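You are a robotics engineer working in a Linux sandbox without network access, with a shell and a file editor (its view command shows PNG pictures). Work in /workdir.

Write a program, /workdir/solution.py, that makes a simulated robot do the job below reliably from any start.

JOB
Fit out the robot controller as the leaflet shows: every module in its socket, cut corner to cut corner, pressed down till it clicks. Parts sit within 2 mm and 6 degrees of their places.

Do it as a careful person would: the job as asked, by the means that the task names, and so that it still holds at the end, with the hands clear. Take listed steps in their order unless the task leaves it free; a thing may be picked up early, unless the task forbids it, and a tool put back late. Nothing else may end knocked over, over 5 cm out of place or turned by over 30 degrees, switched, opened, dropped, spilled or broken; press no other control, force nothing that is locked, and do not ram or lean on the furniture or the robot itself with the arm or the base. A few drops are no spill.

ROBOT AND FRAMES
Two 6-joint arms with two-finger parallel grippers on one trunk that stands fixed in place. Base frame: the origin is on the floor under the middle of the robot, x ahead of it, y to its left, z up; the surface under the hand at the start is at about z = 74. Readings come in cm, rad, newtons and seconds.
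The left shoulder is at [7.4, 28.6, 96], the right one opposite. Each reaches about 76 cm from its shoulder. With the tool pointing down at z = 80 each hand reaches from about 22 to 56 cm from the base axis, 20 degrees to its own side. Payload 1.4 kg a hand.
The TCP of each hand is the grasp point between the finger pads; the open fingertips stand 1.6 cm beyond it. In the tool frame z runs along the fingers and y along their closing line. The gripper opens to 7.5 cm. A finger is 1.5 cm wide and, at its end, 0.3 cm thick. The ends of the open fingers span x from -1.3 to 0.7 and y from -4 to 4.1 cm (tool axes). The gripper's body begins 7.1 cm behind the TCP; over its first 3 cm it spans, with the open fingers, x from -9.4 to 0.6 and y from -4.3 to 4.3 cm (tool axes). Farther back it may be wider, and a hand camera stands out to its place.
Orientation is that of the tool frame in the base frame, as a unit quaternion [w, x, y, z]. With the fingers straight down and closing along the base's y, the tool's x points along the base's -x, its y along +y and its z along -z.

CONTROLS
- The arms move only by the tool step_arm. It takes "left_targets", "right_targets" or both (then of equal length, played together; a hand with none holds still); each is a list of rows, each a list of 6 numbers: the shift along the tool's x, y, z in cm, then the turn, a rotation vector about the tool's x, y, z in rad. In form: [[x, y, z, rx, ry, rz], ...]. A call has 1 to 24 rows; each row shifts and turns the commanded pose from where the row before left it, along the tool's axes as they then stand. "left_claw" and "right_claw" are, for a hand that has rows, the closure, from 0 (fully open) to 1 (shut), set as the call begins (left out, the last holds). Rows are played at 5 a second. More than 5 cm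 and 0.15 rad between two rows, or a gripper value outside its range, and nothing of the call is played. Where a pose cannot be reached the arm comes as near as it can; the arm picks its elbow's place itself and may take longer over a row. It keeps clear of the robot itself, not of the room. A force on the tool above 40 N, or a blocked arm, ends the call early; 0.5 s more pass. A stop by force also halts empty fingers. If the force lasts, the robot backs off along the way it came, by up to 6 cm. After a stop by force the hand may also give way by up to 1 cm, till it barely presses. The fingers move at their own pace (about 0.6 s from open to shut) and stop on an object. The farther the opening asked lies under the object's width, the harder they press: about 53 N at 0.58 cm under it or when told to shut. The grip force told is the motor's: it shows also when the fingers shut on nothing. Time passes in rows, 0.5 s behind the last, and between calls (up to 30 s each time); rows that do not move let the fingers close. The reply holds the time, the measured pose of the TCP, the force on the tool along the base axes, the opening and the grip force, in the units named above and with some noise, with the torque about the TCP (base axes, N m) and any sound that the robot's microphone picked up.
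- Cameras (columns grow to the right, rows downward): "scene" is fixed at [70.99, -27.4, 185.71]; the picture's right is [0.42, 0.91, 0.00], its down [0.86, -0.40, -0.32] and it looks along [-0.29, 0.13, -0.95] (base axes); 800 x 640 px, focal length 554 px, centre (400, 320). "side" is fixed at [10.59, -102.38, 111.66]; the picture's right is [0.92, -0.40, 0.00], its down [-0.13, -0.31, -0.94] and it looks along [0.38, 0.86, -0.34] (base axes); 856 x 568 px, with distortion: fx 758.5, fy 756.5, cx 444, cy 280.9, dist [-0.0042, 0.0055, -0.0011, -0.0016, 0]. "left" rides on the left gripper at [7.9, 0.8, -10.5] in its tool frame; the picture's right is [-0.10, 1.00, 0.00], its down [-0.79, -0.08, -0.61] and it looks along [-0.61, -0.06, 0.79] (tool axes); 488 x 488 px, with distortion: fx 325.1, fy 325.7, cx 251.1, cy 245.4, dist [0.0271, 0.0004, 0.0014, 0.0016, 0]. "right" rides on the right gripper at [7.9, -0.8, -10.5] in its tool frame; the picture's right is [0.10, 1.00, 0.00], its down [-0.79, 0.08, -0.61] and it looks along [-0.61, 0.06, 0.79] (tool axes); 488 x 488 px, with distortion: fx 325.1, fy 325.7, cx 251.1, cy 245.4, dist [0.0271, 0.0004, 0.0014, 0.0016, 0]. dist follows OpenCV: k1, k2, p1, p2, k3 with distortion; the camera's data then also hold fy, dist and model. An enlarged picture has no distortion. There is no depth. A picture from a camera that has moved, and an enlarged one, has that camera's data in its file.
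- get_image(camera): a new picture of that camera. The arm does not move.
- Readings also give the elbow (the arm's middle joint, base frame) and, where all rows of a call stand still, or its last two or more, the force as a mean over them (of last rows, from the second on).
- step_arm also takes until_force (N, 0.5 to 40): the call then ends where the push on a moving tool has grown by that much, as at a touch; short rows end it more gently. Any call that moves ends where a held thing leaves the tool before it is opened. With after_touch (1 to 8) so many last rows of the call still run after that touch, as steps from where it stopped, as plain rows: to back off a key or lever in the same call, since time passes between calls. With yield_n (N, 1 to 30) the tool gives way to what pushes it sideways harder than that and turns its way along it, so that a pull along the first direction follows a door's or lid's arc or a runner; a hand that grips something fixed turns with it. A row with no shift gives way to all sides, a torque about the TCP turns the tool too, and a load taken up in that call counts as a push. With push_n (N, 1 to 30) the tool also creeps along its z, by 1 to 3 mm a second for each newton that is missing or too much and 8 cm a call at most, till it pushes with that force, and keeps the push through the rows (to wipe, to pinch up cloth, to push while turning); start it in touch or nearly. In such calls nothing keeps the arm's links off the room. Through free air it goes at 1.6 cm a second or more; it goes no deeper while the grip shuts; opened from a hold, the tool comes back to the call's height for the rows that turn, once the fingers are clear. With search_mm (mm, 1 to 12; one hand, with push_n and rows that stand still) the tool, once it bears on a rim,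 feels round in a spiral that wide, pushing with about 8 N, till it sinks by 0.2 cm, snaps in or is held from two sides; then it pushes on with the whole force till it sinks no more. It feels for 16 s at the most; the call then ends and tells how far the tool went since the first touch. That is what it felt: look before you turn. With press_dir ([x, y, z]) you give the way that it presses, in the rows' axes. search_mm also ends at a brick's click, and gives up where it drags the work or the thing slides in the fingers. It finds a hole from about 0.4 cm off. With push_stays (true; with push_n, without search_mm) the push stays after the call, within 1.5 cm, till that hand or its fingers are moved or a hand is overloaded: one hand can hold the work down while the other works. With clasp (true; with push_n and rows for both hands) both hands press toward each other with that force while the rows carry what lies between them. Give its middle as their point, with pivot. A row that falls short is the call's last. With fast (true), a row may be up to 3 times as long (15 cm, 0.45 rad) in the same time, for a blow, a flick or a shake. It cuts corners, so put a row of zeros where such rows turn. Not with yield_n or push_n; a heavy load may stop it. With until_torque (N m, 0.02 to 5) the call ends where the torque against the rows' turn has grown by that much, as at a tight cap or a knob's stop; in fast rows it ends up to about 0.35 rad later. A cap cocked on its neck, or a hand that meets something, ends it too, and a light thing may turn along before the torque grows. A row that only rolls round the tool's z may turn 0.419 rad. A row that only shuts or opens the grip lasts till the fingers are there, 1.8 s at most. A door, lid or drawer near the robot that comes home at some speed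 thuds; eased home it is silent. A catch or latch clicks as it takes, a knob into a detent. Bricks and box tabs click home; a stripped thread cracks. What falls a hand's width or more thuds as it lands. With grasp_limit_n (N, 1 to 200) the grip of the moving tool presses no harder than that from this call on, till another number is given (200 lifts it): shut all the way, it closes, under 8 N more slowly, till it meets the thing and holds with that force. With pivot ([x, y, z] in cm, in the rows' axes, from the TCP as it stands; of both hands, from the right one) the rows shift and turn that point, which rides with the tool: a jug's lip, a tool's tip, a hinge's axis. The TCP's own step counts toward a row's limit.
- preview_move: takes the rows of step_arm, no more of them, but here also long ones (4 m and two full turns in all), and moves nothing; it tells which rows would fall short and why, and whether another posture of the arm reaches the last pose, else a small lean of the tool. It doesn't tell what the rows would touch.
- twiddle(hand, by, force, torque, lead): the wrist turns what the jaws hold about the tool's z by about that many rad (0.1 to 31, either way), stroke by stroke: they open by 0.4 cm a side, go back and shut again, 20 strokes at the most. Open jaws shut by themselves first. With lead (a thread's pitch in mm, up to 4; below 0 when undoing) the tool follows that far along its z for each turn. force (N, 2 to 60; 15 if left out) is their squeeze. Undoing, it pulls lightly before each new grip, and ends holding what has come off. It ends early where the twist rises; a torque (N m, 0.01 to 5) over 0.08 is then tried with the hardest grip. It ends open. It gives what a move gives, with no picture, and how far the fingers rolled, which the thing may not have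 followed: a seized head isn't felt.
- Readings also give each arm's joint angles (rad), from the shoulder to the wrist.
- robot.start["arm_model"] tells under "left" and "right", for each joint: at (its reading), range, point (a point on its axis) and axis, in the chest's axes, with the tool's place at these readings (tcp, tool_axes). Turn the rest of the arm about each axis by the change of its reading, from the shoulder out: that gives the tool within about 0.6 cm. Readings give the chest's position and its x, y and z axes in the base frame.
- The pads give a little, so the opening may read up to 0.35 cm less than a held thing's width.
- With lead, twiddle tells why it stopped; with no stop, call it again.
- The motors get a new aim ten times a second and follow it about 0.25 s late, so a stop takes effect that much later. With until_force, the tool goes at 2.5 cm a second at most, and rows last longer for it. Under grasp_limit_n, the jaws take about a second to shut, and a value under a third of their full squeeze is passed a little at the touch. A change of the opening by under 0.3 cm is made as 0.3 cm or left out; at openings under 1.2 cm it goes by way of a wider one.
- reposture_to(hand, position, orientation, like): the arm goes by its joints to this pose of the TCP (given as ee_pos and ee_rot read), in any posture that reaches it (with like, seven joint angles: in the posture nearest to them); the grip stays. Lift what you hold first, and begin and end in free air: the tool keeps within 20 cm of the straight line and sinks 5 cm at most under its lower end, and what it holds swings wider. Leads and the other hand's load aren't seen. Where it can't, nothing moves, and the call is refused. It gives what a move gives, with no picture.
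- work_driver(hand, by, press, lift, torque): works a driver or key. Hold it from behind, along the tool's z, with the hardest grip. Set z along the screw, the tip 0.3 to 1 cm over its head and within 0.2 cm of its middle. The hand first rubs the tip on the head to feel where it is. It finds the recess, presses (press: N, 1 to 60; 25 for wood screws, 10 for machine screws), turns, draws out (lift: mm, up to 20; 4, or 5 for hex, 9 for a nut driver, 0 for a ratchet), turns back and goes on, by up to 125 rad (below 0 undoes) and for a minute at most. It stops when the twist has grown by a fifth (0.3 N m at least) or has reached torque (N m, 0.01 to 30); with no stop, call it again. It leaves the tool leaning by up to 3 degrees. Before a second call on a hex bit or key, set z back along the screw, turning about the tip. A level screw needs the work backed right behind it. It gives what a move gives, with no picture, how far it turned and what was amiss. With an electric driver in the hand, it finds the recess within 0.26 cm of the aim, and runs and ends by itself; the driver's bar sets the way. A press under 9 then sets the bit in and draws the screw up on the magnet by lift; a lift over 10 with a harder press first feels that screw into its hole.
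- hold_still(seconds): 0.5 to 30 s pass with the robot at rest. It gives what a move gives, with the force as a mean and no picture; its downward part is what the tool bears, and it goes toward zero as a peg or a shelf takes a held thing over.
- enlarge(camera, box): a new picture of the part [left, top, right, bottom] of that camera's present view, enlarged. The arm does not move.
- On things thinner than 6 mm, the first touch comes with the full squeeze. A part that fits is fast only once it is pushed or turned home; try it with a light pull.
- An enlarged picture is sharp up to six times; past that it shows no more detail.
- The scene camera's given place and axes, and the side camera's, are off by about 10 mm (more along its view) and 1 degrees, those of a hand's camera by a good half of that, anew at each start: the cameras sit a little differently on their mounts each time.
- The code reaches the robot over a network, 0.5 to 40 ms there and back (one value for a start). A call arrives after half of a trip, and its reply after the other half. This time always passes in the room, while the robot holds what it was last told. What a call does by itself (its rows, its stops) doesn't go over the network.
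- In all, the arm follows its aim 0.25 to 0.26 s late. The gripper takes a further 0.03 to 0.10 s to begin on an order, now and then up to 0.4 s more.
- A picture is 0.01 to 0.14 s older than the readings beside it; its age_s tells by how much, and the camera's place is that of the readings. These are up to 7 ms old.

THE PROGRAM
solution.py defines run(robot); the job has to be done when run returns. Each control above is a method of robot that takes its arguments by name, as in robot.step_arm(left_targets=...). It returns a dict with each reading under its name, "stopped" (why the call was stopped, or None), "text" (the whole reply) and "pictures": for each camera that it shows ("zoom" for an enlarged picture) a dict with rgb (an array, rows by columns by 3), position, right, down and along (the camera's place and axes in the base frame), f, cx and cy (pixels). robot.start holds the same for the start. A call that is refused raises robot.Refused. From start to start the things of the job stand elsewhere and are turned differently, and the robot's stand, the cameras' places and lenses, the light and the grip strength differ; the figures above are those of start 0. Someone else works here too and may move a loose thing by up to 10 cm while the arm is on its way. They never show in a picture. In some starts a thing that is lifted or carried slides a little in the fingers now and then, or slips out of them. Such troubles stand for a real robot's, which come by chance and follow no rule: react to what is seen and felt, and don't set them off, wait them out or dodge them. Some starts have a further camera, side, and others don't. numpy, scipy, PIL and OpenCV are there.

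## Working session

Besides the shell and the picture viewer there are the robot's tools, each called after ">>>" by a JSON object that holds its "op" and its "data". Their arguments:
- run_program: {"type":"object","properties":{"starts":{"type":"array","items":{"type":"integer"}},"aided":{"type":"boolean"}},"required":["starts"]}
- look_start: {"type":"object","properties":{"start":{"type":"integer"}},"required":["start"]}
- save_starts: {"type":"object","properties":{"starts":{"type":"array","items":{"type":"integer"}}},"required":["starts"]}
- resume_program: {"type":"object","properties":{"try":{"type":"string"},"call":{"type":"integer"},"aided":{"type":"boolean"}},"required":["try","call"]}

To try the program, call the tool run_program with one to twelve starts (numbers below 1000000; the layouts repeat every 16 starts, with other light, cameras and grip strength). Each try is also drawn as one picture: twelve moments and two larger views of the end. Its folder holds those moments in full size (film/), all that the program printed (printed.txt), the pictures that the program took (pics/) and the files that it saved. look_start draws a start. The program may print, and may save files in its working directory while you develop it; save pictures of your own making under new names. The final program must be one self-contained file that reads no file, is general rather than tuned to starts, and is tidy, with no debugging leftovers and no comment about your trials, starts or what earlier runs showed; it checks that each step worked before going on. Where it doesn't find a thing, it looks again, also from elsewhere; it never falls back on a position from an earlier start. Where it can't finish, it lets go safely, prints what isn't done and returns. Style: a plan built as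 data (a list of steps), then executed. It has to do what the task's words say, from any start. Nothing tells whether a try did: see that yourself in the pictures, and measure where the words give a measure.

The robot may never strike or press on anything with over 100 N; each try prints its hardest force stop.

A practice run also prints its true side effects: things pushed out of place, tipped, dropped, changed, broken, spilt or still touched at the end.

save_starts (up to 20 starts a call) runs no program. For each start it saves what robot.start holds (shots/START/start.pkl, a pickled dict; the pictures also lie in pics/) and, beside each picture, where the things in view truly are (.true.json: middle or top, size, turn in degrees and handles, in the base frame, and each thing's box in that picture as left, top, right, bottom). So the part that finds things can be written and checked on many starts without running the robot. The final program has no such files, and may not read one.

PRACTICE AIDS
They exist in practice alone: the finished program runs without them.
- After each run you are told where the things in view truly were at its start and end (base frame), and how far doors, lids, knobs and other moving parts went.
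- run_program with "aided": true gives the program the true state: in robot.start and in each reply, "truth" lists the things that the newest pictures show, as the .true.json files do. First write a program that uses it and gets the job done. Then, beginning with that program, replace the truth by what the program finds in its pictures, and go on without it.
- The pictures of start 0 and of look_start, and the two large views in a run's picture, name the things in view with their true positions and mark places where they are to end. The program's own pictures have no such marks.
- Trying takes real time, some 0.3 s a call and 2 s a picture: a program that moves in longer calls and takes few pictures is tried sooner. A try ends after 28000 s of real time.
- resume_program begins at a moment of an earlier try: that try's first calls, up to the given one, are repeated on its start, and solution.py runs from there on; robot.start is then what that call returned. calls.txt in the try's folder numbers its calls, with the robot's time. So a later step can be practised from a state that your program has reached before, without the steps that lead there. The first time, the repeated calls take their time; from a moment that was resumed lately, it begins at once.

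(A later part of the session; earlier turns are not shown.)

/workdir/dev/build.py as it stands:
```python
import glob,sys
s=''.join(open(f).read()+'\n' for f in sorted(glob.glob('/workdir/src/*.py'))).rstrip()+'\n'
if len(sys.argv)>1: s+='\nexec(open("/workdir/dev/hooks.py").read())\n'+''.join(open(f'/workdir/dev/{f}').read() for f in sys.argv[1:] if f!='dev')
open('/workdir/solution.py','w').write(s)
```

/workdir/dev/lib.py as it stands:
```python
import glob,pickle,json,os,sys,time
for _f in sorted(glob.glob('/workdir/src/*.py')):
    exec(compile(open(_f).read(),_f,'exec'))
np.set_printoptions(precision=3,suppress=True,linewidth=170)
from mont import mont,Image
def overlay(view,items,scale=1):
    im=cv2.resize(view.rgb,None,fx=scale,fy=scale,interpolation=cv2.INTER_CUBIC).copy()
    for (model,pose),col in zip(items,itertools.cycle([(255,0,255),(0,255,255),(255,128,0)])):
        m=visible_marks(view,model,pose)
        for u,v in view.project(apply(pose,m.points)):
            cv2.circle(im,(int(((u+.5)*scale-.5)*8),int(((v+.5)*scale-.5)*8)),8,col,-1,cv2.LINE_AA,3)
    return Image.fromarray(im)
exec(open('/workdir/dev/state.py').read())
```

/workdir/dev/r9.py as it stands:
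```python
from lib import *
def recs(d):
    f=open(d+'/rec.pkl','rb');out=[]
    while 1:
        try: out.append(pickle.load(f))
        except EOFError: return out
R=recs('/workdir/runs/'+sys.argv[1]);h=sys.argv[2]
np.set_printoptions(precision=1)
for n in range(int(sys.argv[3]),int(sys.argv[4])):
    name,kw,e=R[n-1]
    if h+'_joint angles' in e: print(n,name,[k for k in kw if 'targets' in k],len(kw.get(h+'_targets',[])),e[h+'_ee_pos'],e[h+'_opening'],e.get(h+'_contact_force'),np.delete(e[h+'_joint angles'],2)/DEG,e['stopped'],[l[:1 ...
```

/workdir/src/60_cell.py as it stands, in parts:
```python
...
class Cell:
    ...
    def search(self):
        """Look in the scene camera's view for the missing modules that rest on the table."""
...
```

>>> {"op": "run_program", "data": {"starts": [120,122,124,125,127,128], "aided": true}}

```text
start 120: the program ran to its end; ended at 2950 s after 2192 calls; force stops 4, the hardest at 41 N; side effects: none; picture: runs/027_start120/film.png
truly, at the start (base frame, cm): power supply middle [68.3, 39.0, 76.0], turned -17.0 degrees; processor module middle [62.9, -29.5, 75.0], turned -119.0 degrees; large amplifier middle [35.2, 9.8, 75.3], turned -113.0 degrees; small amplifier middle [46.5, -26.8, 75.0], turned -75.0 degrees; large amplifier middle [34.0, 47.5, 75.3], turned 146.0 degrees; small amplifier middle [49.5, -46.3, 75.0], turned 23.0 degrees; large amplifier middle [64.2, 23.4, 75.3], turned -16.0 degrees; small amplifier middle [25.3, -23.6, 75.0], turned 21.0 degrees; safety relay middle [45.5, 34.1, 75.1], turned -122.0 degrees; fuse carrier middle [53.6, 43.0, 74.7], turned 102.0 degrees; safety relay middle [51.6, 50.8, 75.1], turned -46.0 degrees; fuse carrier middle [27.2, 23.6,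 74.7], turned 161.0 degrees; backup battery middle [29.5, -8.1, 75.2], turned -69.0 degrees; green terminal block middle [37.8, -22.9, 74.9], turned -69.0 degrees; red terminal block middle [66.5, -47.0, 74.9], turned 37.0 degrees; grey terminal block middle [70.2, -38.5, 74.9], turned 62.0 degrees
truly, at the end (base frame, cm): power supply middle [54.1, 20.0, 78.4], turned -90.0 degrees; processor module middle [54.1, 14.8, 78.4], turned -90.0 degrees; large amplifier middle [54.1, 0.9, 78.7], turned -90.0 degrees; small amplifier middle [54.1, -7.6, 78.0], turned -90.0 degrees; large amplifier middle [54.1, 10.3, 78.7], turned -90.0 degrees; small amplifier middle [54.1, -3.5, 78.0], turned -90.0 degrees; large amplifier middle [54.1, 5.6, 78.7], turned -90.0 degrees; small amplifier middle [54.1, -11.7, 78.0], turned -90.0 degrees; safety relay middle [45.3, 20.8, 77.3], turned -90.0 degrees; fuse carrier middle [45.3, 11.6, 76.8], turned -90.0 degrees; safety relay middle [45.3, 16.2, 77.3], turned -90.0 degrees; fuse carrier middle [45.3, 7.6, 76.8], turned -90.0 degrees; backup battery middle [45.3, 3.2, 77.2], turned -90.0 degrees; green terminal block middle [45.3, -1.6, 76.7], turned -90.0 degrees; red terminal block middle [45.3, -6.3, 76.7], turned -90.0 degrees; grey terminal block middle [45.3, -11.0, 76.7], turned -90.0 degrees
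J2: the large amplifier does not click in J2.
J3: a module has slipped out of the left hand.
K2: the safety relay does not click in K2.
BAT: the backup battery needed a closer look.
Every module has clicked into its socket.

start 122: the program ran to its end; ended at 2880 s after 1956 calls; force stops 1, the hardest at 40 N; side effects: none; picture: runs/027_start122/film.png
truly, at the start (base frame, cm): power supply middle [33.8, 9.4, 76.0], turned -87.0 degrees; processor module middle [26.1, -45.7, 75.0], turned 62.0 degrees; large amplifier middle [60.8, 33.9, 75.3], turned -148.0 degrees; small amplifier middle [23.7, -22.2, 75.0], turned -17.0 degrees; large amplifier middle [69.1, 19.3, 75.3], turned -79.0 degrees; small amplifier middle [35.8, -46.7, 75.0], turned 90.0 degrees; large amplifier middle [48.3, 44.1, 75.3], turned 76.0 degrees; small amplifier middle [44.0, -35.5, 76.8], turned -56.0 degrees; safety relay middle [62.5, -6.6, 75.1], turned -9.0 degrees; fuse carrier middle [46.8, 29.8, 74.7], turned -95.0 degrees; safety relay middle [58.3, 22.8, 75.1], turned -63.0 degrees; fuse carrier middle [33.8, 23.2, 74.7], turned -66.0 degrees; backup battery middle [54.9, -39.9, 75.2], turned 43.0 degrees; green terminal block middle [65.9, -38.8, 74.9], turned -26.0 degrees; red terminal block middle [57.6, -46.1, 74.9], turned -79.0 degrees; grey terminal block middle [51.5, -52.3, 74.9], turned -139.0 degrees
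truly, at the end (base frame, cm): power supply middle [54.1, 10.0, 78.4], turned -90.0 degrees; processor module middle [54.1, 4.8, 78.4], turned -90.0 degrees; large amplifier middle [54.1, -9.1, 78.7], turned -90.0 degrees; small amplifier middle [54.1, -21.7, 78.0], turned -90.0 degrees; large amplifier middle [54.1, 0.3, 78.7], turned -90.0 degrees; small amplifier middle [54.1, -17.6, 78.0], turned -90.0 degrees; large amplifier middle [54.1, -4.4, 78.7], turned -90.0 degrees; small amplifier middle [54.1, -13.5, 78.0], turned -89.0 degrees; safety relay middle [45.4, 10.7, 77.4], turned -90.0 degrees; fuse carrier middle [45.3, 1.6, 76.8], turned -90.0 degrees; safety relay middle [45.3, 6.2, 77.3], turned -90.0 degrees; fuse carrier middle [45.3, -2.4, 76.8], turned -90.0 degrees; backup battery middle [45.3, -6.8, 77.2], turned -90.0 degrees; green terminal block middle [45.3, -11.6, 76.7], turned -90.0 degrees; red terminal block middle [45.3, -16.3, 76.7], turned -90.0 degrees; grey terminal block middle [45.3, -21.0, 76.8], turned -91.0 degrees
PSU: the power supply does not click in PSU.
Every module has clicked into its socket.

start 124: the program ran to its end; ended at 3640 s after 2451 calls; force stops 3, the hardest at 40 N; side effects: none; picture: runs/027_start124/film.png
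truly, at the start (base frame, cm): power supply middle [46.5, 52.6, 76.0], turned -71.0 degrees; processor module middle [55.3, -23.1, 75.0], turned 35.0 degrees; large amplifier middle [33.4, 9.0, 75.3], turned 58.0 degrees; small amplifier middle [36.7, -2.1, 75.0], turned -6.0 degrees; large amplifier middle [61.5, 35.6, 75.3], turned -154.0 degrees; small amplifier middle [37.9, -20.7, 75.0], turned 28.0 degrees; large amplifier middle [57.2, 49.3, 75.3], turned 168.0 degrees; small amplifier middle [76.5, -32.1, 75.0], turned 56.0 degrees; safety relay middle [65.5, 51.8, 75.1], turned -135.0 degrees; fuse carrier middle [52.7, 30.6, 74.7], turned 29.0 degrees; safety relay middle [26.4, 33.7, 75.1], turned -54.0 degrees; fuse carrier middle [44.5, 28.6, 74.7], turned -151.0 degrees; backup battery middle [47.7, -48.1, 75.2], turned 50.0 degrees; green terminal block middle [54.9, -36.3, 74.9], turned -102.0 degrees; red terminal block middle [59.3, -31.6, 74.9], turned 170.0 degrees; grey terminal block middle [41.7, -30.1, 74.9], turned -119.0 degrees
truly, at the end (base frame, cm): power supply middle [59.1, 19.9, 78.5], turned -90.0 degrees; processor module middle [59.1, 14.8, 78.4], turned -90.0 degrees; large amplifier middle [59.1, 10.2, 78.8], turned -90.0 degrees; small amplifier middle [59.1, -11.7, 78.0], turned -90.0 degrees; large amplifier middle [59.0, 1.0, 78.8], turned -90.0 degrees; small amplifier middle [59.1, -3.5, 78.0], turned -90.0 degrees; large amplifier middle [59.1, 5.5, 78.8], turned -90.0 degrees; small amplifier middle [59.1, -7.6, 78.0], turned -90.0 degrees; safety relay middle [50.3, 16.2, 77.3], turned -90.0 degrees; fuse carrier middle [50.3, 7.6, 76.8], turned -90.0 degrees; safety relay middle [50.3, 20.8, 77.3], turned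 -90.0 degrees; fuse carrier middle [50.3, 11.6, 76.8], turned -91.0 degrees; backup battery middle [50.3, 3.2, 77.2], turned -90.0 degrees; green terminal block middle [50.3, -1.7, 76.7], turned -90.0 degrees; red terminal block middle [50.3, -6.3, 76.7], turned -90.0 degrees; grey terminal block middle [50.3, -11.0, 76.7], turned -90.0 degrees
PSU: the power supply is not where it was.
CPU: the processor module does not click in CPU.
J1: the large amplifier does not click in J1.
J1: the large amplifier does not click in J1.
J1: the large amplifier does not click in J1.
J2: the large amplifier does not click in J2.
J2: the large amplifier does not click in J2.
J2: the right arm was stopped on its way.
J4: the right arm was stopped on its way.
J4: the small amplifier does not click in J4.
K2: the safety relay lies otherwise than planned for.
Every module has clicked into its socket.

start 125: the program ran to its end; ended at 2888 s after 2019 calls; force stops 0; side effects: none; picture: runs/027_start125/film.png
truly, at the start (base frame, cm): power supply middle [71.4, 33.9, 76.0], turned 108.0 degrees; processor module middle [54.6, -56.4, 75.0], turned 129.0 degrees; large amplifier middle [33.4, -16.0, 75.3], turned 92.0 degrees; small amplifier middle [33.2, -45.0, 75.0], turned -120.0 degrees; large amplifier middle [26.3, 20.3, 75.3], turned 107.0 degrees; small amplifier middle [31.8, -27.8, 75.0], turned 62.0 degrees; large amplifier middle [51.7, 23.5, 75.3], turned 49.0 degrees; small amplifier middle [31.2, -56.2, 75.0], turned -34.0 degrees; safety relay middle [39.2, 23.2, 75.1], turned 139.0 degrees; fuse carrier middle [52.3, 35.4, 74.7], turned -48.0 degrees; safety relay middle [64.9, 46.0, 75.1], turned -92.0 degrees; fuse carrier middle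 [58.5, 14.3, 74.7], turned -79.0 degrees; backup battery middle [59.6, -35.3, 75.2], turned -139.0 degrees; green terminal block middle [48.9, -35.6, 74.9], turned 32.0 degrees; red terminal block middle [58.2, -46.2, 74.9], turned -65.0 degrees; grey terminal block middle [44.3, -60.0, 74.9], turned 133.0 degrees
truly, at the end (base frame, cm): power supply middle [54.1, 5.0, 78.4], turned -90.0 degrees; processor module middle [54.1, -0.2, 78.4], turned -90.0 degrees; large amplifier middle [54.1, -4.7, 78.7], turned -90.0 degrees; small amplifier middle [54.1, -22.6, 78.0], turned -90.0 degrees; large amplifier middle [54.1, -9.4, 78.7], turned -90.0 degrees; small amplifier middle [54.1, -26.7, 78.0], turned -90.0 degrees; large amplifier middle [54.1, -14.1, 78.7], turned -90.0 degrees; small amplifier middle [54.1, -18.5, 78.0], turned -90.0 degrees; safety relay middle [45.3, 5.8, 77.3], turned -90.0 degrees; fuse carrier middle [45.3, -3.4, 76.8], turned -90.0 degrees; safety relay middle [45.3, 1.2, 77.3], turned -90.0 degrees; fuse carrier middle [45.3, -7.4, 76.8], turned -90.0 degrees; backup battery middle [45.3, -11.8, 77.2], turned -90.0 degrees; green terminal block middle [45.3, -16.6, 76.7], turned -90.0 degrees; red terminal block middle [45.3, -21.3, 76.7], turned -90.0 degrees; grey terminal block middle [45.3, -26.0, 76.7], turned -91.0 degrees
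J2: a module has slipped out of the right hand.
J2: the large amplifier needed a closer look.
J5: the small amplifier does not click in J5.
BAT: the backup battery needed a closer look.
Every module has clicked into its socket.

start 127: the program ran to its end; ended at 3056 s after 2065 calls; force stops 3, the hardest at 40 N; side effects: none; picture: runs/027_start127/film.png
truly, at the start (base frame, cm): power supply middle [46.5, 37.9, 76.0], turned -5.0 degrees; processor module middle [29.8, -29.4, 75.0], turned -169.0 degrees; large amplifier middle [34.4, 34.6, 75.3], turned 177.0 degrees; small amplifier middle [29.9, 10.0, 75.0], turned -101.0 degrees; large amplifier middle [34.6, 55.6, 75.3], turned 164.0 degrees; small amplifier middle [32.3, -6.1, 75.0], turned 100.0 degrees; large amplifier middle [51.3, 51.6, 75.3], turned -27.0 degrees; small amplifier middle [54.4, -21.9, 75.0], turned -163.0 degrees; safety relay middle [59.4, 60.8, 75.1], turned 76.0 degrees; fuse carrier middle [63.5, 40.0, 74.7], turned -174.0 degrees; safety relay middle [37.3, 3.2, 75.1], turned 179.0 degrees; fuse carrier middle [66.0, 33.8, 74.7], turned 135.0 degrees; backup battery middle [45.8, -26.0, 75.2], turned -18.0 degrees; green terminal block middle [46.4, -34.8, 74.9], turned 101.0 degrees; red terminal block middle [43.1, -17.1, 74.9], turned 124.0 degrees; grey terminal block middle [60.6, -32.5, 74.9], turned -56.0 degrees
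truly, at the end (base frame, cm): power supply middle [54.1, 25.0, 78.4], turned -90.0 degrees; processor module middle [54.1, 19.8, 78.4], turned -90.0 degrees; large amplifier middle [54.0, 15.3, 78.8], turned -90.0 degrees; small amplifier middle [54.1, 1.5, 78.0], turned -90.0 degrees; large amplifier middle [54.1, 10.6, 78.7], turned -90.0 degrees; small amplifier middle [54.1, -2.6, 78.1], turned -90.0 degrees; large amplifier middle [54.1, 5.9, 78.7], turned -90.0 degrees; small amplifier middle [54.1, -6.7, 78.0], turned -90.0 degrees; safety relay middle [45.3, 21.2, 77.4], turned -90.0 degrees; fuse carrier middle [45.3, 16.6, 76.9], turned -90.0 degrees; safety relay middle [45.3, 25.8, 77.3], turned -90.0 degrees; fuse carrier middle [45.3, 12.6, 76.8], turned -90.0 degrees; backup battery middle [45.3, 8.2, 77.2], turned -90.0 degrees; green terminal block middle [45.3, 3.4, 76.7], turned -90.0 degrees; red terminal block middle [45.3, -1.3, 76.7], turned -90.0 degrees; grey terminal block middle [45.3, -6.0, 76.7], turned -90.0 degrees
PSU: a module has slipped out of the left hand.
F1: the fuse carrier is not where it was.
BAT: the backup battery needed a closer look.
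X1: a module has slipped out of the right hand.
Every module has clicked into its socket.

start 128: the program ran to its end; ended at 2553 s after 1874 calls; force stops 1, the hardest at 40 N; side effects: none; picture: runs/027_start128/film.png
truly, at the start (base frame, cm): power supply middle [54.7, 38.9, 76.0], turned -101.0 degrees; processor module middle [48.0, -38.0, 75.0], turned 89.0 degrees; large amplifier middle [27.6, -0.2, 75.3], turned -147.0 degrees; small amplifier middle [38.4, -59.4, 75.0], turned 171.0 degrees; large amplifier middle [64.8, 26.0, 75.3], turned 79.0 degrees; small amplifier middle [58.6, -45.7, 75.0], turned -74.0 degrees; large amplifier middle [35.6, 32.6, 75.3], turned -123.0 degrees; small amplifier middle [33.8, -37.5, 75.0], turned -20.0 degrees; safety relay middle [32.6, 22.2, 75.1], turned -120.0 degrees; fuse carrier middle [58.6, 15.1, 74.7], turned -135.0 degrees; safety relay middle [48.9, 19.1, 75.1], turned -41.0 degrees; fuse carrier middle [44.1, 38.7, 74.7], turned 48.0 degrees; backup battery middle [37.4, -10.8, 75.2], turned -156.0 degrees; green terminal block middle [36.7, -21.3, 74.9], turned 88.0 degrees; red terminal block middle [30.1, -48.5, 74.9], turned 143.0 degrees; grey terminal block middle [45.3, -50.6, 74.9], turned -131.0 degrees
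truly, at the end (base frame, cm): power supply middle [54.1, 5.0, 78.4], turned -90.0 degrees; processor module middle [54.1, -0.2, 78.4], turned -90.0 degrees; large amplifier middle [54.1, -9.4, 78.7], turned -90.0 degrees; small amplifier middle [54.1, -22.6, 78.0], turned -90.0 degrees; large amplifier middle [54.1, -14.1, 78.7], turned -90.0 degrees; small amplifier middle [54.1, -26.7, 78.0], turned -90.0 degrees; large amplifier middle [54.1, -4.7, 78.7], turned -90.0 degrees; small amplifier middle [54.1, -18.5, 78.0], turned -90.0 degrees; safety relay middle [45.3, 5.8, 77.3], turned -90.0 degrees; fuse carrier middle [45.3, -7.4, 76.8], turned -90.0 degrees; safety relay middle [45.3, 1.2, 77.3], turned -90.0 degrees; fuse carrier middle [45.3, -3.4, 76.8], turned -91.0 degrees; backup battery middle [45.3, -11.8, 77.2], turned -90.0 degrees; green terminal block middle [45.3, -16.6, 76.7], turned -90.0 degrees; red terminal block middle [45.3, -21.3, 76.7], turned -90.0 degrees; grey terminal block middle [45.3, -26.0, 76.7], turned -90.0 degrees
PSU: the power supply needed a closer look.
CPU: a module has slipped out of the right hand.
J2: the large amplifier is not where it was.
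BAT: the backup battery needed a closer look.
X3: a module has slipped out of the right hand.
Every module has clicked into its socket.
```

```bash
cd /workdir; for d in runs/027_*; do echo "== $d stuck $(grep -c 'PRESS stuck' $d/log.txt) comb $(grep -c COMB $d/log.txt) found-in-socket $(grep FOUND $d/log.txt | grep -cE ' (PSU|CPU|J[1-6]|K[12]|F[12]|BAT|X[123]) truth') tamps $(grep -c 'PLAN tamp' $d/log.txt) pops $(grep -c 'heard: pop' $d/log.txt)"; grep -B1 -A1 "passed its limit" $d/log.txt | grep -v "^--" | cut -c1-150; done; for d in runs/024_*; do echo "$d $(grep -c 'passed its limit' $d/log.txt) tamps $(grep -c 'PLAN tamp' $d/log.txt) comb $(grep -c COMB $d/log.txt) noclick $(grep -c 'does not click' $d/log.txt)"; done
```

```text
== runs/027_start120 stuck 16 comb 4 found-in-socket 15 tamps 15 pops 0
[666 892]   push [ -0.  -0. -28.] off [ 0.39 -0.34  0.17] F [ 0.2 -0.7 10.6]
[667 894] STOPPED stopped in row 11 (left hand): the force on the tool passed its limit at 40 N (the readings are from after the stop); the commanded 
[667 894]   push [ -0.  -0. -34.] off [ 0.72 -0.24  0.18] F [-4.6  2.   2.8]
[815 1094]   push [ -0.  -0. -18.] off [-0.15  0.09  0.23] F [-2.6  0.   8.4]
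[816 1096] STOPPED stopped in row 8 (left hand): the force on the tool passed its limit at 40 N (the readings are from after the stop); the commanded 
[816 1096] TEXT heard: snap
[1390 1778]   push [ -0.  -0. -34.] off [ 0.47 -0.25  0.16] F [-0.8  0.5  9.5]
[1391 1780] STOPPED stopped in row 9 (left hand): the force on the tool passed its limit at 41 N (the readings are from after the stop); the commanded
[1391 1780]   push [ -0.  -0. -41.] off [0.46 0.12 0.41] F [-0.9  0.   0.7]
[1867 2436]   push [ -0.  -0. -34.] off [ 0.25 -0.05  0.49] F [0.3 0.1 1.1]
[1868 2439] STOPPED stopped in row 10 (left hand): the force on the tool passed its limit at 40 N (the readings are from after the stop); the commande
[1868 2439] TEXT heard: snap
== runs/027_start122 stuck 16 comb 2 found-in-socket 17 tamps 17 pops 0
[932 1406]   push [ -0.  -0. -18.] off [0.19 0.14 0.26] F [ 0.4 -0.1 10.5]
[933 1408] STOPPED stopped in row 6 (right hand): the force on the tool passed its limit at 40 N (the readings are from after the stop); the commanded
[933 1408] TEXT heard: snap
== runs/027_start124 stuck 16 comb 4 found-in-socket 21 tamps 22 pops 0
[433 626]   push [ -0.  -0. -18.] off [ 0.4  -0.12  0.33] F [-1.4 -0.5 10.9]
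[434 628] STOPPED stopped in row 8 (left hand): the force on the tool passed its limit at 40 N (the readings are from after the stop); the commanded p
[434 628]   push [ -0.  -0. -23.] off [ 0.93 -0.06  0.74] F [ 2.  -1.   0.9]
[1081 1616]   board 0.96 340 [-0.21  0.54  0.15 -0.1   0.16  0.07]
[1084 1619] STOPPED stopped in row 2 (right hand): the force on the tool passed its limit at 40 N (the readings are from after the stop); the commande
[1084 1619] TROUBLE the right arm was stopped on its way
[2070 3069]   push [ -0.  -0. -14.] off [ 0.22 -0.03  0.09] F [1.2 1.2 9.7]
[2071 3070] STOPPED stopped in row 5 (right hand): the force on the tool passed its limit at 40 N (the readings are from after the stop); the commande
[2071 3070] TEXT heard: snap
== runs/027_start125 stuck 15 comb 2 found-in-socket 15 tamps 15 pops 0
== runs/027_start127 stuck 15 comb 5 found-in-socket 15 tamps 15 pops 0
[615 896]   push [ -0.  -0. -18.] off [-0.03  0.03  0.24] F [-1.3  0.4 10.4]
[616 897] STOPPED stopped in row 5 (left hand): the force on the tool passed its limit at 40 N (the readings are from after the stop); the commanded p
[616 897] TEXT heard: snap
[830 1228]   push [ -0.  -0. -14.] off [0.14 0.06 0.25] F [-0.8  0.7  9.1]
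[831 1230] STOPPED stopped in row 5 (left hand): the force on the tool passed its limit at 40 N (the readings are from after the stop); the commanded 
[831 1230] TEXT heard: snap
[1958 2885]   push [ -0.  -0. -23.] off [ 0.2  -0.32  0.27] F [-1.1  0.8 10.1]
[1959 2887] STOPPED stopped in row 6 (left hand): the force on the tool passed its limit at 40 N (the readings are from after the stop); the commanded
[1959 2887] TEXT heard: snap
== runs/027_start128 stuck 14 comb 4 found-in-socket 14 tamps 14 pops 0
[1622 2215]   push [ -0.  -0. -18.] off [ 0.11 -0.07  0.23] F [-1.8  0.7 11.5]
[1623 2216] STOPPED stopped in row 4 (right hand): the force on the tool passed its limit at 40 N (the readings are from after the stop); the commande
[1623 2216] TEXT heard: snap
runs/024_start108 2 tamps 18 comb 21 noclick 2
runs/024_start112 0 tamps 13 comb 18 noclick 0
runs/024_start113 3 tamps 16 comb 23 noclick 1
runs/024_start114 2 tamps 16 comb 22 noclick 2
runs/024_start115 3 tamps 15 comb 18 noclick 0
runs/024_start117 0 tamps 16 comb 19 noclick 1
```

```bash
cd /workdir; grep -h "identify" runs/027_*/log.txt | python -c "
import sys,re,numpy as np
v=[float(re.search(r' (\d\.\d+) \(',l).group(1)) for l in sys.stdin if re.search(r' 1 (\d\.\d+) \(',l)]
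print(len(v),np.percentile(v,[0,5,25,50,100]))"; grep -h "PLAN tamp\|PRESS\|TROUBLE\|FOUND\|COMB\|heard" runs/027_start124/log.txt | cut -c1-130 | head -70
```

```text
108 [0.7    0.7435 0.78   0.805  0.95  ]
[118 185] TROUBLE the power supply is not where it was
[124 190] COMB ['power supply'] [ 24.45  14.14 194.36]
[142 224] FOUND power supply (48.8,56.6,76.00)+x/0 yaw-39  truth [49.66 55.47 76.  ] tilt 90 [74.0, 78.0]
[207 329]   PRESS stuck
[227 355] FOUND power supply (59.3,19.6,79.37)+z/1 yaw-89  truth [59.46 18.47 79.3 ] tilt 1 [76.1, 82.6]
[233 365] COMB ['power supply'] [ 24.45  14.14 194.36]
[251 399] FOUND power supply (59.3,19.5,79.47)+z/1 yaw-89  truth [59.46 18.47 79.3 ] tilt 1 [76.1, 82.6]
[318 478] TEXT heard: snap
[319 480]   PRESS home
[394 571]   PRESS stuck
[416 599] FOUND processor module (59.6,14.2,78.40)+z/0 yaw-89 CPU truth [59.56 13.27 79.  ] tilt 1 [75.7, 82.2]
[416 599] PLAN tamp left CPU
[435 629]   PRESS tipped
[436 631] TROUBLE the processor module does not click in CPU
[456 654] FOUND processor module (59.6,14.2,78.40)+z/0 yaw-89 CPU truth [59.76 13.17 78.6 ] tilt 4 [75.2, 82.1]
[456 654] PLAN tamp left CPU
[472 703] TEXT heard: snap
[473 704]   PRESS home
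[548 799]   PRESS stuck
[568 824] FOUND large amplifier (59.7,9.7,78.70)+z/0 yaw-89 J1 truth [59.56  8.77 79.3 ] tilt 1 [75.8, 82.9]
[568 824] PLAN tamp left J1
[584 848]   PRESS outside
[585 850] TROUBLE the large amplifier does not click in J1
[603 873] FOUND large amplifier (59.7,9.7,78.70)+z/0 yaw-89 J1 truth [59.56  8.67 79.2 ] tilt 2 [75.6, 82.8]
[603 873] PLAN tamp left J1
[619 893]   PRESS outside
[620 894] TROUBLE the large amplifier does not click in J1
[638 917] FOUND large amplifier (59.7,9.7,78.70)+z/0 yaw-89 J1 truth [59.66  8.67 79.2 ] tilt 2 [75.6, 82.8]
[638 917] PLAN tamp left J1
[647 934]   PRESS tipped
[648 936] TROUBLE the large amplifier does not click in J1
[668 960] FOUND large amplifier (59.7,9.7,78.70)+z/0 yaw-89 J1 truth [59.66  8.87 79.2 ] tilt 2 [75.6, 82.7]
[668 960] PLAN tamp right J1
[688 1005] TEXT heard: snap
[689 1007]   PRESS home
[792 1126]   PRESS stuck
[813 1157] FOUND large amplifier (59.8,5.0,78.70)+z/0 yaw-89 J2 truth [59.56  4.07 79.3 ] tilt 1 [75.8, 82.8]
[813 1157] PLAN tamp left J2
[828 1203]   PRESS outside
[829 1204] TROUBLE the large amplifier does not click in J2
[848 1230] FOUND large amplifier (59.8,5.0,78.70)+z/0 yaw-89 J2 truth [59.66  3.97 79.2 ] tilt 2 [75.6, 82.8]
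[848 1230] PLAN tamp right J2
[871 1305]   PRESS tipped
[872 1306] TROUBLE the large amplifier does not click in J2
[875 1314] TROUBLE the right arm was stopped on its way
[896 1347] FOUND large amplifier (59.8,5.0,78.70)+z/0 yaw-89 J2 truth [59.36  3.87 78.9 ] tilt 4 [75.2, 82.6]
[896 1347] PLAN tamp left J2
[909 1394] TEXT heard: snap
[910 1396]   PRESS home
[980 1480]   PRESS stuck
[1000 1507] FOUND large amplifier (59.9,0.3,78.70)+z/0 yaw-89 J3 truth [59.56 -0.73 79.3 ] tilt 2 [75.7, 82.8]
[1000 1507] PLAN tamp right J3
[1018 1540] TEXT heard: snap
[1019 1541]   PRESS home
[1057 1580]   PRESS stuck
[1077 1605] FOUND small amplifier (60.0,-4.1,78.00)+z/0 yaw-89 J4 truth [59.56 -5.03 78.5 ] tilt 0 [75.7, 81.4]
[1077 1605] PLAN tamp right J4
[1084 1619] TROUBLE the right arm was stopped on its way
[1085 1619] PLAN tamp right J4
[1105 1652]   PRESS tipped
[1106 1654] TROUBLE the small amplifier does not click in J4
[1126 1679] FOUND small amplifier (59.8,-4.2,78.36)+z/5 yaw-89  truth [59.36 -5.13 78.3 ] tilt 5 [75.3, 81.4]
[1132 1716] COMB ['small amplifier'] [ 24.45  14.14 194.36]
[1151 1752] FOUND small amplifier (59.7,-4.2,78.37)+z/5 yaw-88  truth [59.36 -5.13 78.3 ] tilt 5 [75.3, 81.4]
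[1219 1855] TEXT heard: snap
[1220 1856]   PRESS home
[1258 1896]   PRESS stuck
[1278 1922] FOUND small amplifier (60.1,-8.2,78.00)+z/0 yaw-89 J5 truth [59.56 -9.13 78.6 ] tilt 1 [75.8, 81.4]
[1278 1922] PLAN tamp right J5
[1292 1946] TEXT heard: snap
```

```bash
cd /workdir/dev; awk -F'[][ ]' '($2>=1076 && $2<=1107)' ../runs/027_start124/log.txt | cut -c1-200; python r9.py 027_start124 right 1076 1092 | cut -c1-170; python - <<'EOF'
import pickle,numpy as np
f=open('/workdir/runs/027_start124/rec.pkl','rb');R=[]
while 1:
    try: R.append(pickle.load(f))
    except EOFError: break
np.set_printoptions(precision=2,suppress=True)
for n in range(1078,1086):
    name,kw,e=R[n-1];print(n,name,{k:(np.array(v).sum(0) if 'targets' in k else v) for k,v in kw.items()})
EOF
ls ../runs/027_start124/dbg | awk -F_ '$1>=1070 && $1<=1130'
```

```text
[1077 1605]   identify small amplifier 4 1 0.81 (60.0,-4.2,78.61)+z/1 yaw-89 2.8s
[1077 1605] FOUND small amplifier (60.0,-4.1,78.00)+z/0 yaw-89 J4 truth [59.56 -5.03 78.5 ] tilt 0 [75.7, 81.4]
[1077 1605] PLAN tamp right J4
[1081 1616]   board 0.96 340 [-0.21  0.54  0.15 -0.1   0.16  0.07]
[1084 1619] STOPPED stopped in row 2 (right hand): the force on the tool passed its limit at 40 N (the readings are from after the stop); the commanded pose is now the measured one
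[1084 1619] TROUBLE the right arm was stopped on its way
[1085 1619] PLAN tamp right J4
[1088 1624]   board 0.94 231 [-0.    0.03  0.01 -0.02 -0.16  0.07]
[1095 1630]   sink [-0.04  0.08 -0.09] 0.3 lag 0.29
[1097 1633]   push [-0. -0. -4.] off [-0.03  0.09  0.28] F [0.6 0.3 5.2]
[1098 1634]   push [-0. -0. -7.] off [-0.1   0.07  0.14] F [ 0.2 -0.8  7.2]
[1099 1636]   push [ -0.  -0. -10.] off [-0.16  0.13  0.02] F [-2.9 -1.7  7.8]
[1100 1638]   push [ -0.  -0. -14.] off [-0.12  0.06  0.08] F [-1.5 -1.2  6. ]
[1101 1641]   push [ -0.  -0. -18.] off [-0.03 -0.01  0.1 ] F [0.3 0.9 9.3]
[1102 1645]   push [ -0.  -0. -23.] off [-0.12  0.05  0.05] F [-0.3 -0.1  8.2]
[1103 1648] STOPPED stopped in row 12 (right hand): the arm was blocked (hand on something outside); the commanded pose is now the measured one
[1103 1648]   push [ -0.  -0. -28.] off [0.07 0.11 0.35] F [-5.3 -2.8  0.5]
[1104 1651] STOPPED stopped in row 12 (right hand): the arm was blocked (hand on something outside); the commanded pose is now the measured one
[1104 1651]   push [ -0.  -0. -34.] off [0.67 0.58 1.01] F [-5.7 -2.6  0.6]
[1105 1652]   push [0. 0. 0.] off [ 0.28  0.31 -0.7 ] F [-0.6 -0.6  1.6]
[1105 1652]   PRESS tipped
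[1106 1654] TROUBLE the small amplifier does not click in J4
1076 step_arm ['right_targets'] 1 [56.88, -10.71, 89.05] 7.5 [0.6, 0.4, -0.7] [ 16.7  47.   61.6  51.7  62.2 -85.4] None []
1078 step_arm ['right_targets'] 14 [54.58, -8.36, 87.07] 0.0 [-3.8, -1.0, -1.1] [19.3 57.2 45.7 57.8 75.6  3.7] None []
1079 step_arm ['right_targets'] 14 [59.2, -3.13, 86.55] 0.0 [-4.9, -3.1, -0.6] [22.3 68.  28.3 64.5 89.  90.7] None []
1080 step_arm ['right_targets'] 1 [59.03, -3.21, 85.97] 0.0 [3.0, 0.3, 0.5] [22.3 68.4 28.6 64.5 89.  90.7] None []
1082 step_arm ['right_targets'] 1 [59.74, -2.97, 86.78] 0.0 [2.5, 1.2, -0.7] [22.2 69.7 24.9 65.2 88.8 90.6] None []
1083 step_arm ['right_targets'] 1 [58.38, -3.39, 85.03] 0.0 [-20.0, -9.1, 1.9] [22.3 70.5 26.  67.5 88.7 90.7] None []
1084 step_arm ['right_targets'] 3 [57.65, -3.79, 83.32] 0.0 [5.6, 2.3, 0.2] [21.9 71.6 27.2 68.  87.8 90.7] stopped in row 2 (right hand): the force on the tool passed it
1086 step_arm ['right_targets'] 18 [58.64, -2.95, 86.17] 0.0 [5.9, 2.9, -0.4] [27.1 58.5 47.8 40.6 90.9  5. ] None []
1087 step_arm ['right_targets'] 1 [58.58, -2.92, 86.1] 0.0 [2.6, 0.6, 0.3] [27.2 58.6 47.8 40.6 91.   5. ] None []
1089 step_arm ['right_targets'] 1 [58.73, -2.73, 86.11] 0.0 [-3.4, -1.6, 0.4] [27.2 58.4 48.3 39.6 91.   5.1] None []
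1090 step_arm ['right_targets'] 1 [58.94, -2.67, 86.26] 0.0 [5.8, 1.9, 0.7] [27.3 58.4 48.2 39.1 91.1  4.7] None []
1091 step_arm ['right_targets'] 1 [58.81, -2.71, 85.74] 0.0 [5.7, 2.6, 0.5] [27.3 58.8 48.3 39.2 91.   4.8] None []
1078 step_arm {'right_targets': array([-0.25,  4.03,  2.24,  0.14,  0.15,  1.52]), 'right_claw': 1.0}
1079 step_arm {'right_targets': array([-1.93,  6.07,  3.18,  0.14, -0.14,  1.47]), 'right_claw': 1.0}
1080 step_arm {'right_targets': array([0., 0., 0., 0., 0., 0.])}
1081 get_image {'camera': 'right'}
1082 step_arm {'right_targets': array([ 0.06,  0.38,  0.25, -0.  ,  0.  , -0.  ])}
1083 step_arm {'right_targets': array([ 0.05, -0.32,  0.24,  0.02, -0.  , -0.  ])}
1084 step_arm {'right_targets': array([-0.05,  0.95,  0.42, -0.04, -0.  , -0.  ])}
1085 get_image {'camera': 'scene'}
1077_identify0.jpg
1077_identify1.jpg
1077_identify2.jpg
1077_identify3.jpg
1081_board.jpg
1088_board.jpg
1126_identify0.jpg
1126_identify1.jpg
1126_identify2.jpg
1126_identify3.jpg
```

```bash
cd /workdir; python dev/build.py; python -m py_compile solution.py && echo compiled; python -m pyflakes solution.py 2>&1 | head; grep -nE "open\(|exec\(|pickle|truth|/workdir|hooks" solution.py; grep -n "print(" solution.py; awk 'length>120' solution.py | wc -l; cp solution.py dev/solution_028.py; rm -rf dev/src_028; cp -r src dev/src_028; md5sum solution.py; diff dev/solution_025.py solution.py | grep -c '^[<>]'
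```

```text
compiled
python3.13: No module named pyflakes
2331:                print(f"{socket}: {setback}.")
2385:        print(f"Stopped: {setback}.")
2389:    print(f"Not clicked home: {', '.join(undone)}." if undone else "Every module has clicked into its socket.")
0
bfd03ddedf696e5212c051f7f26ba839  solution.py
51
```

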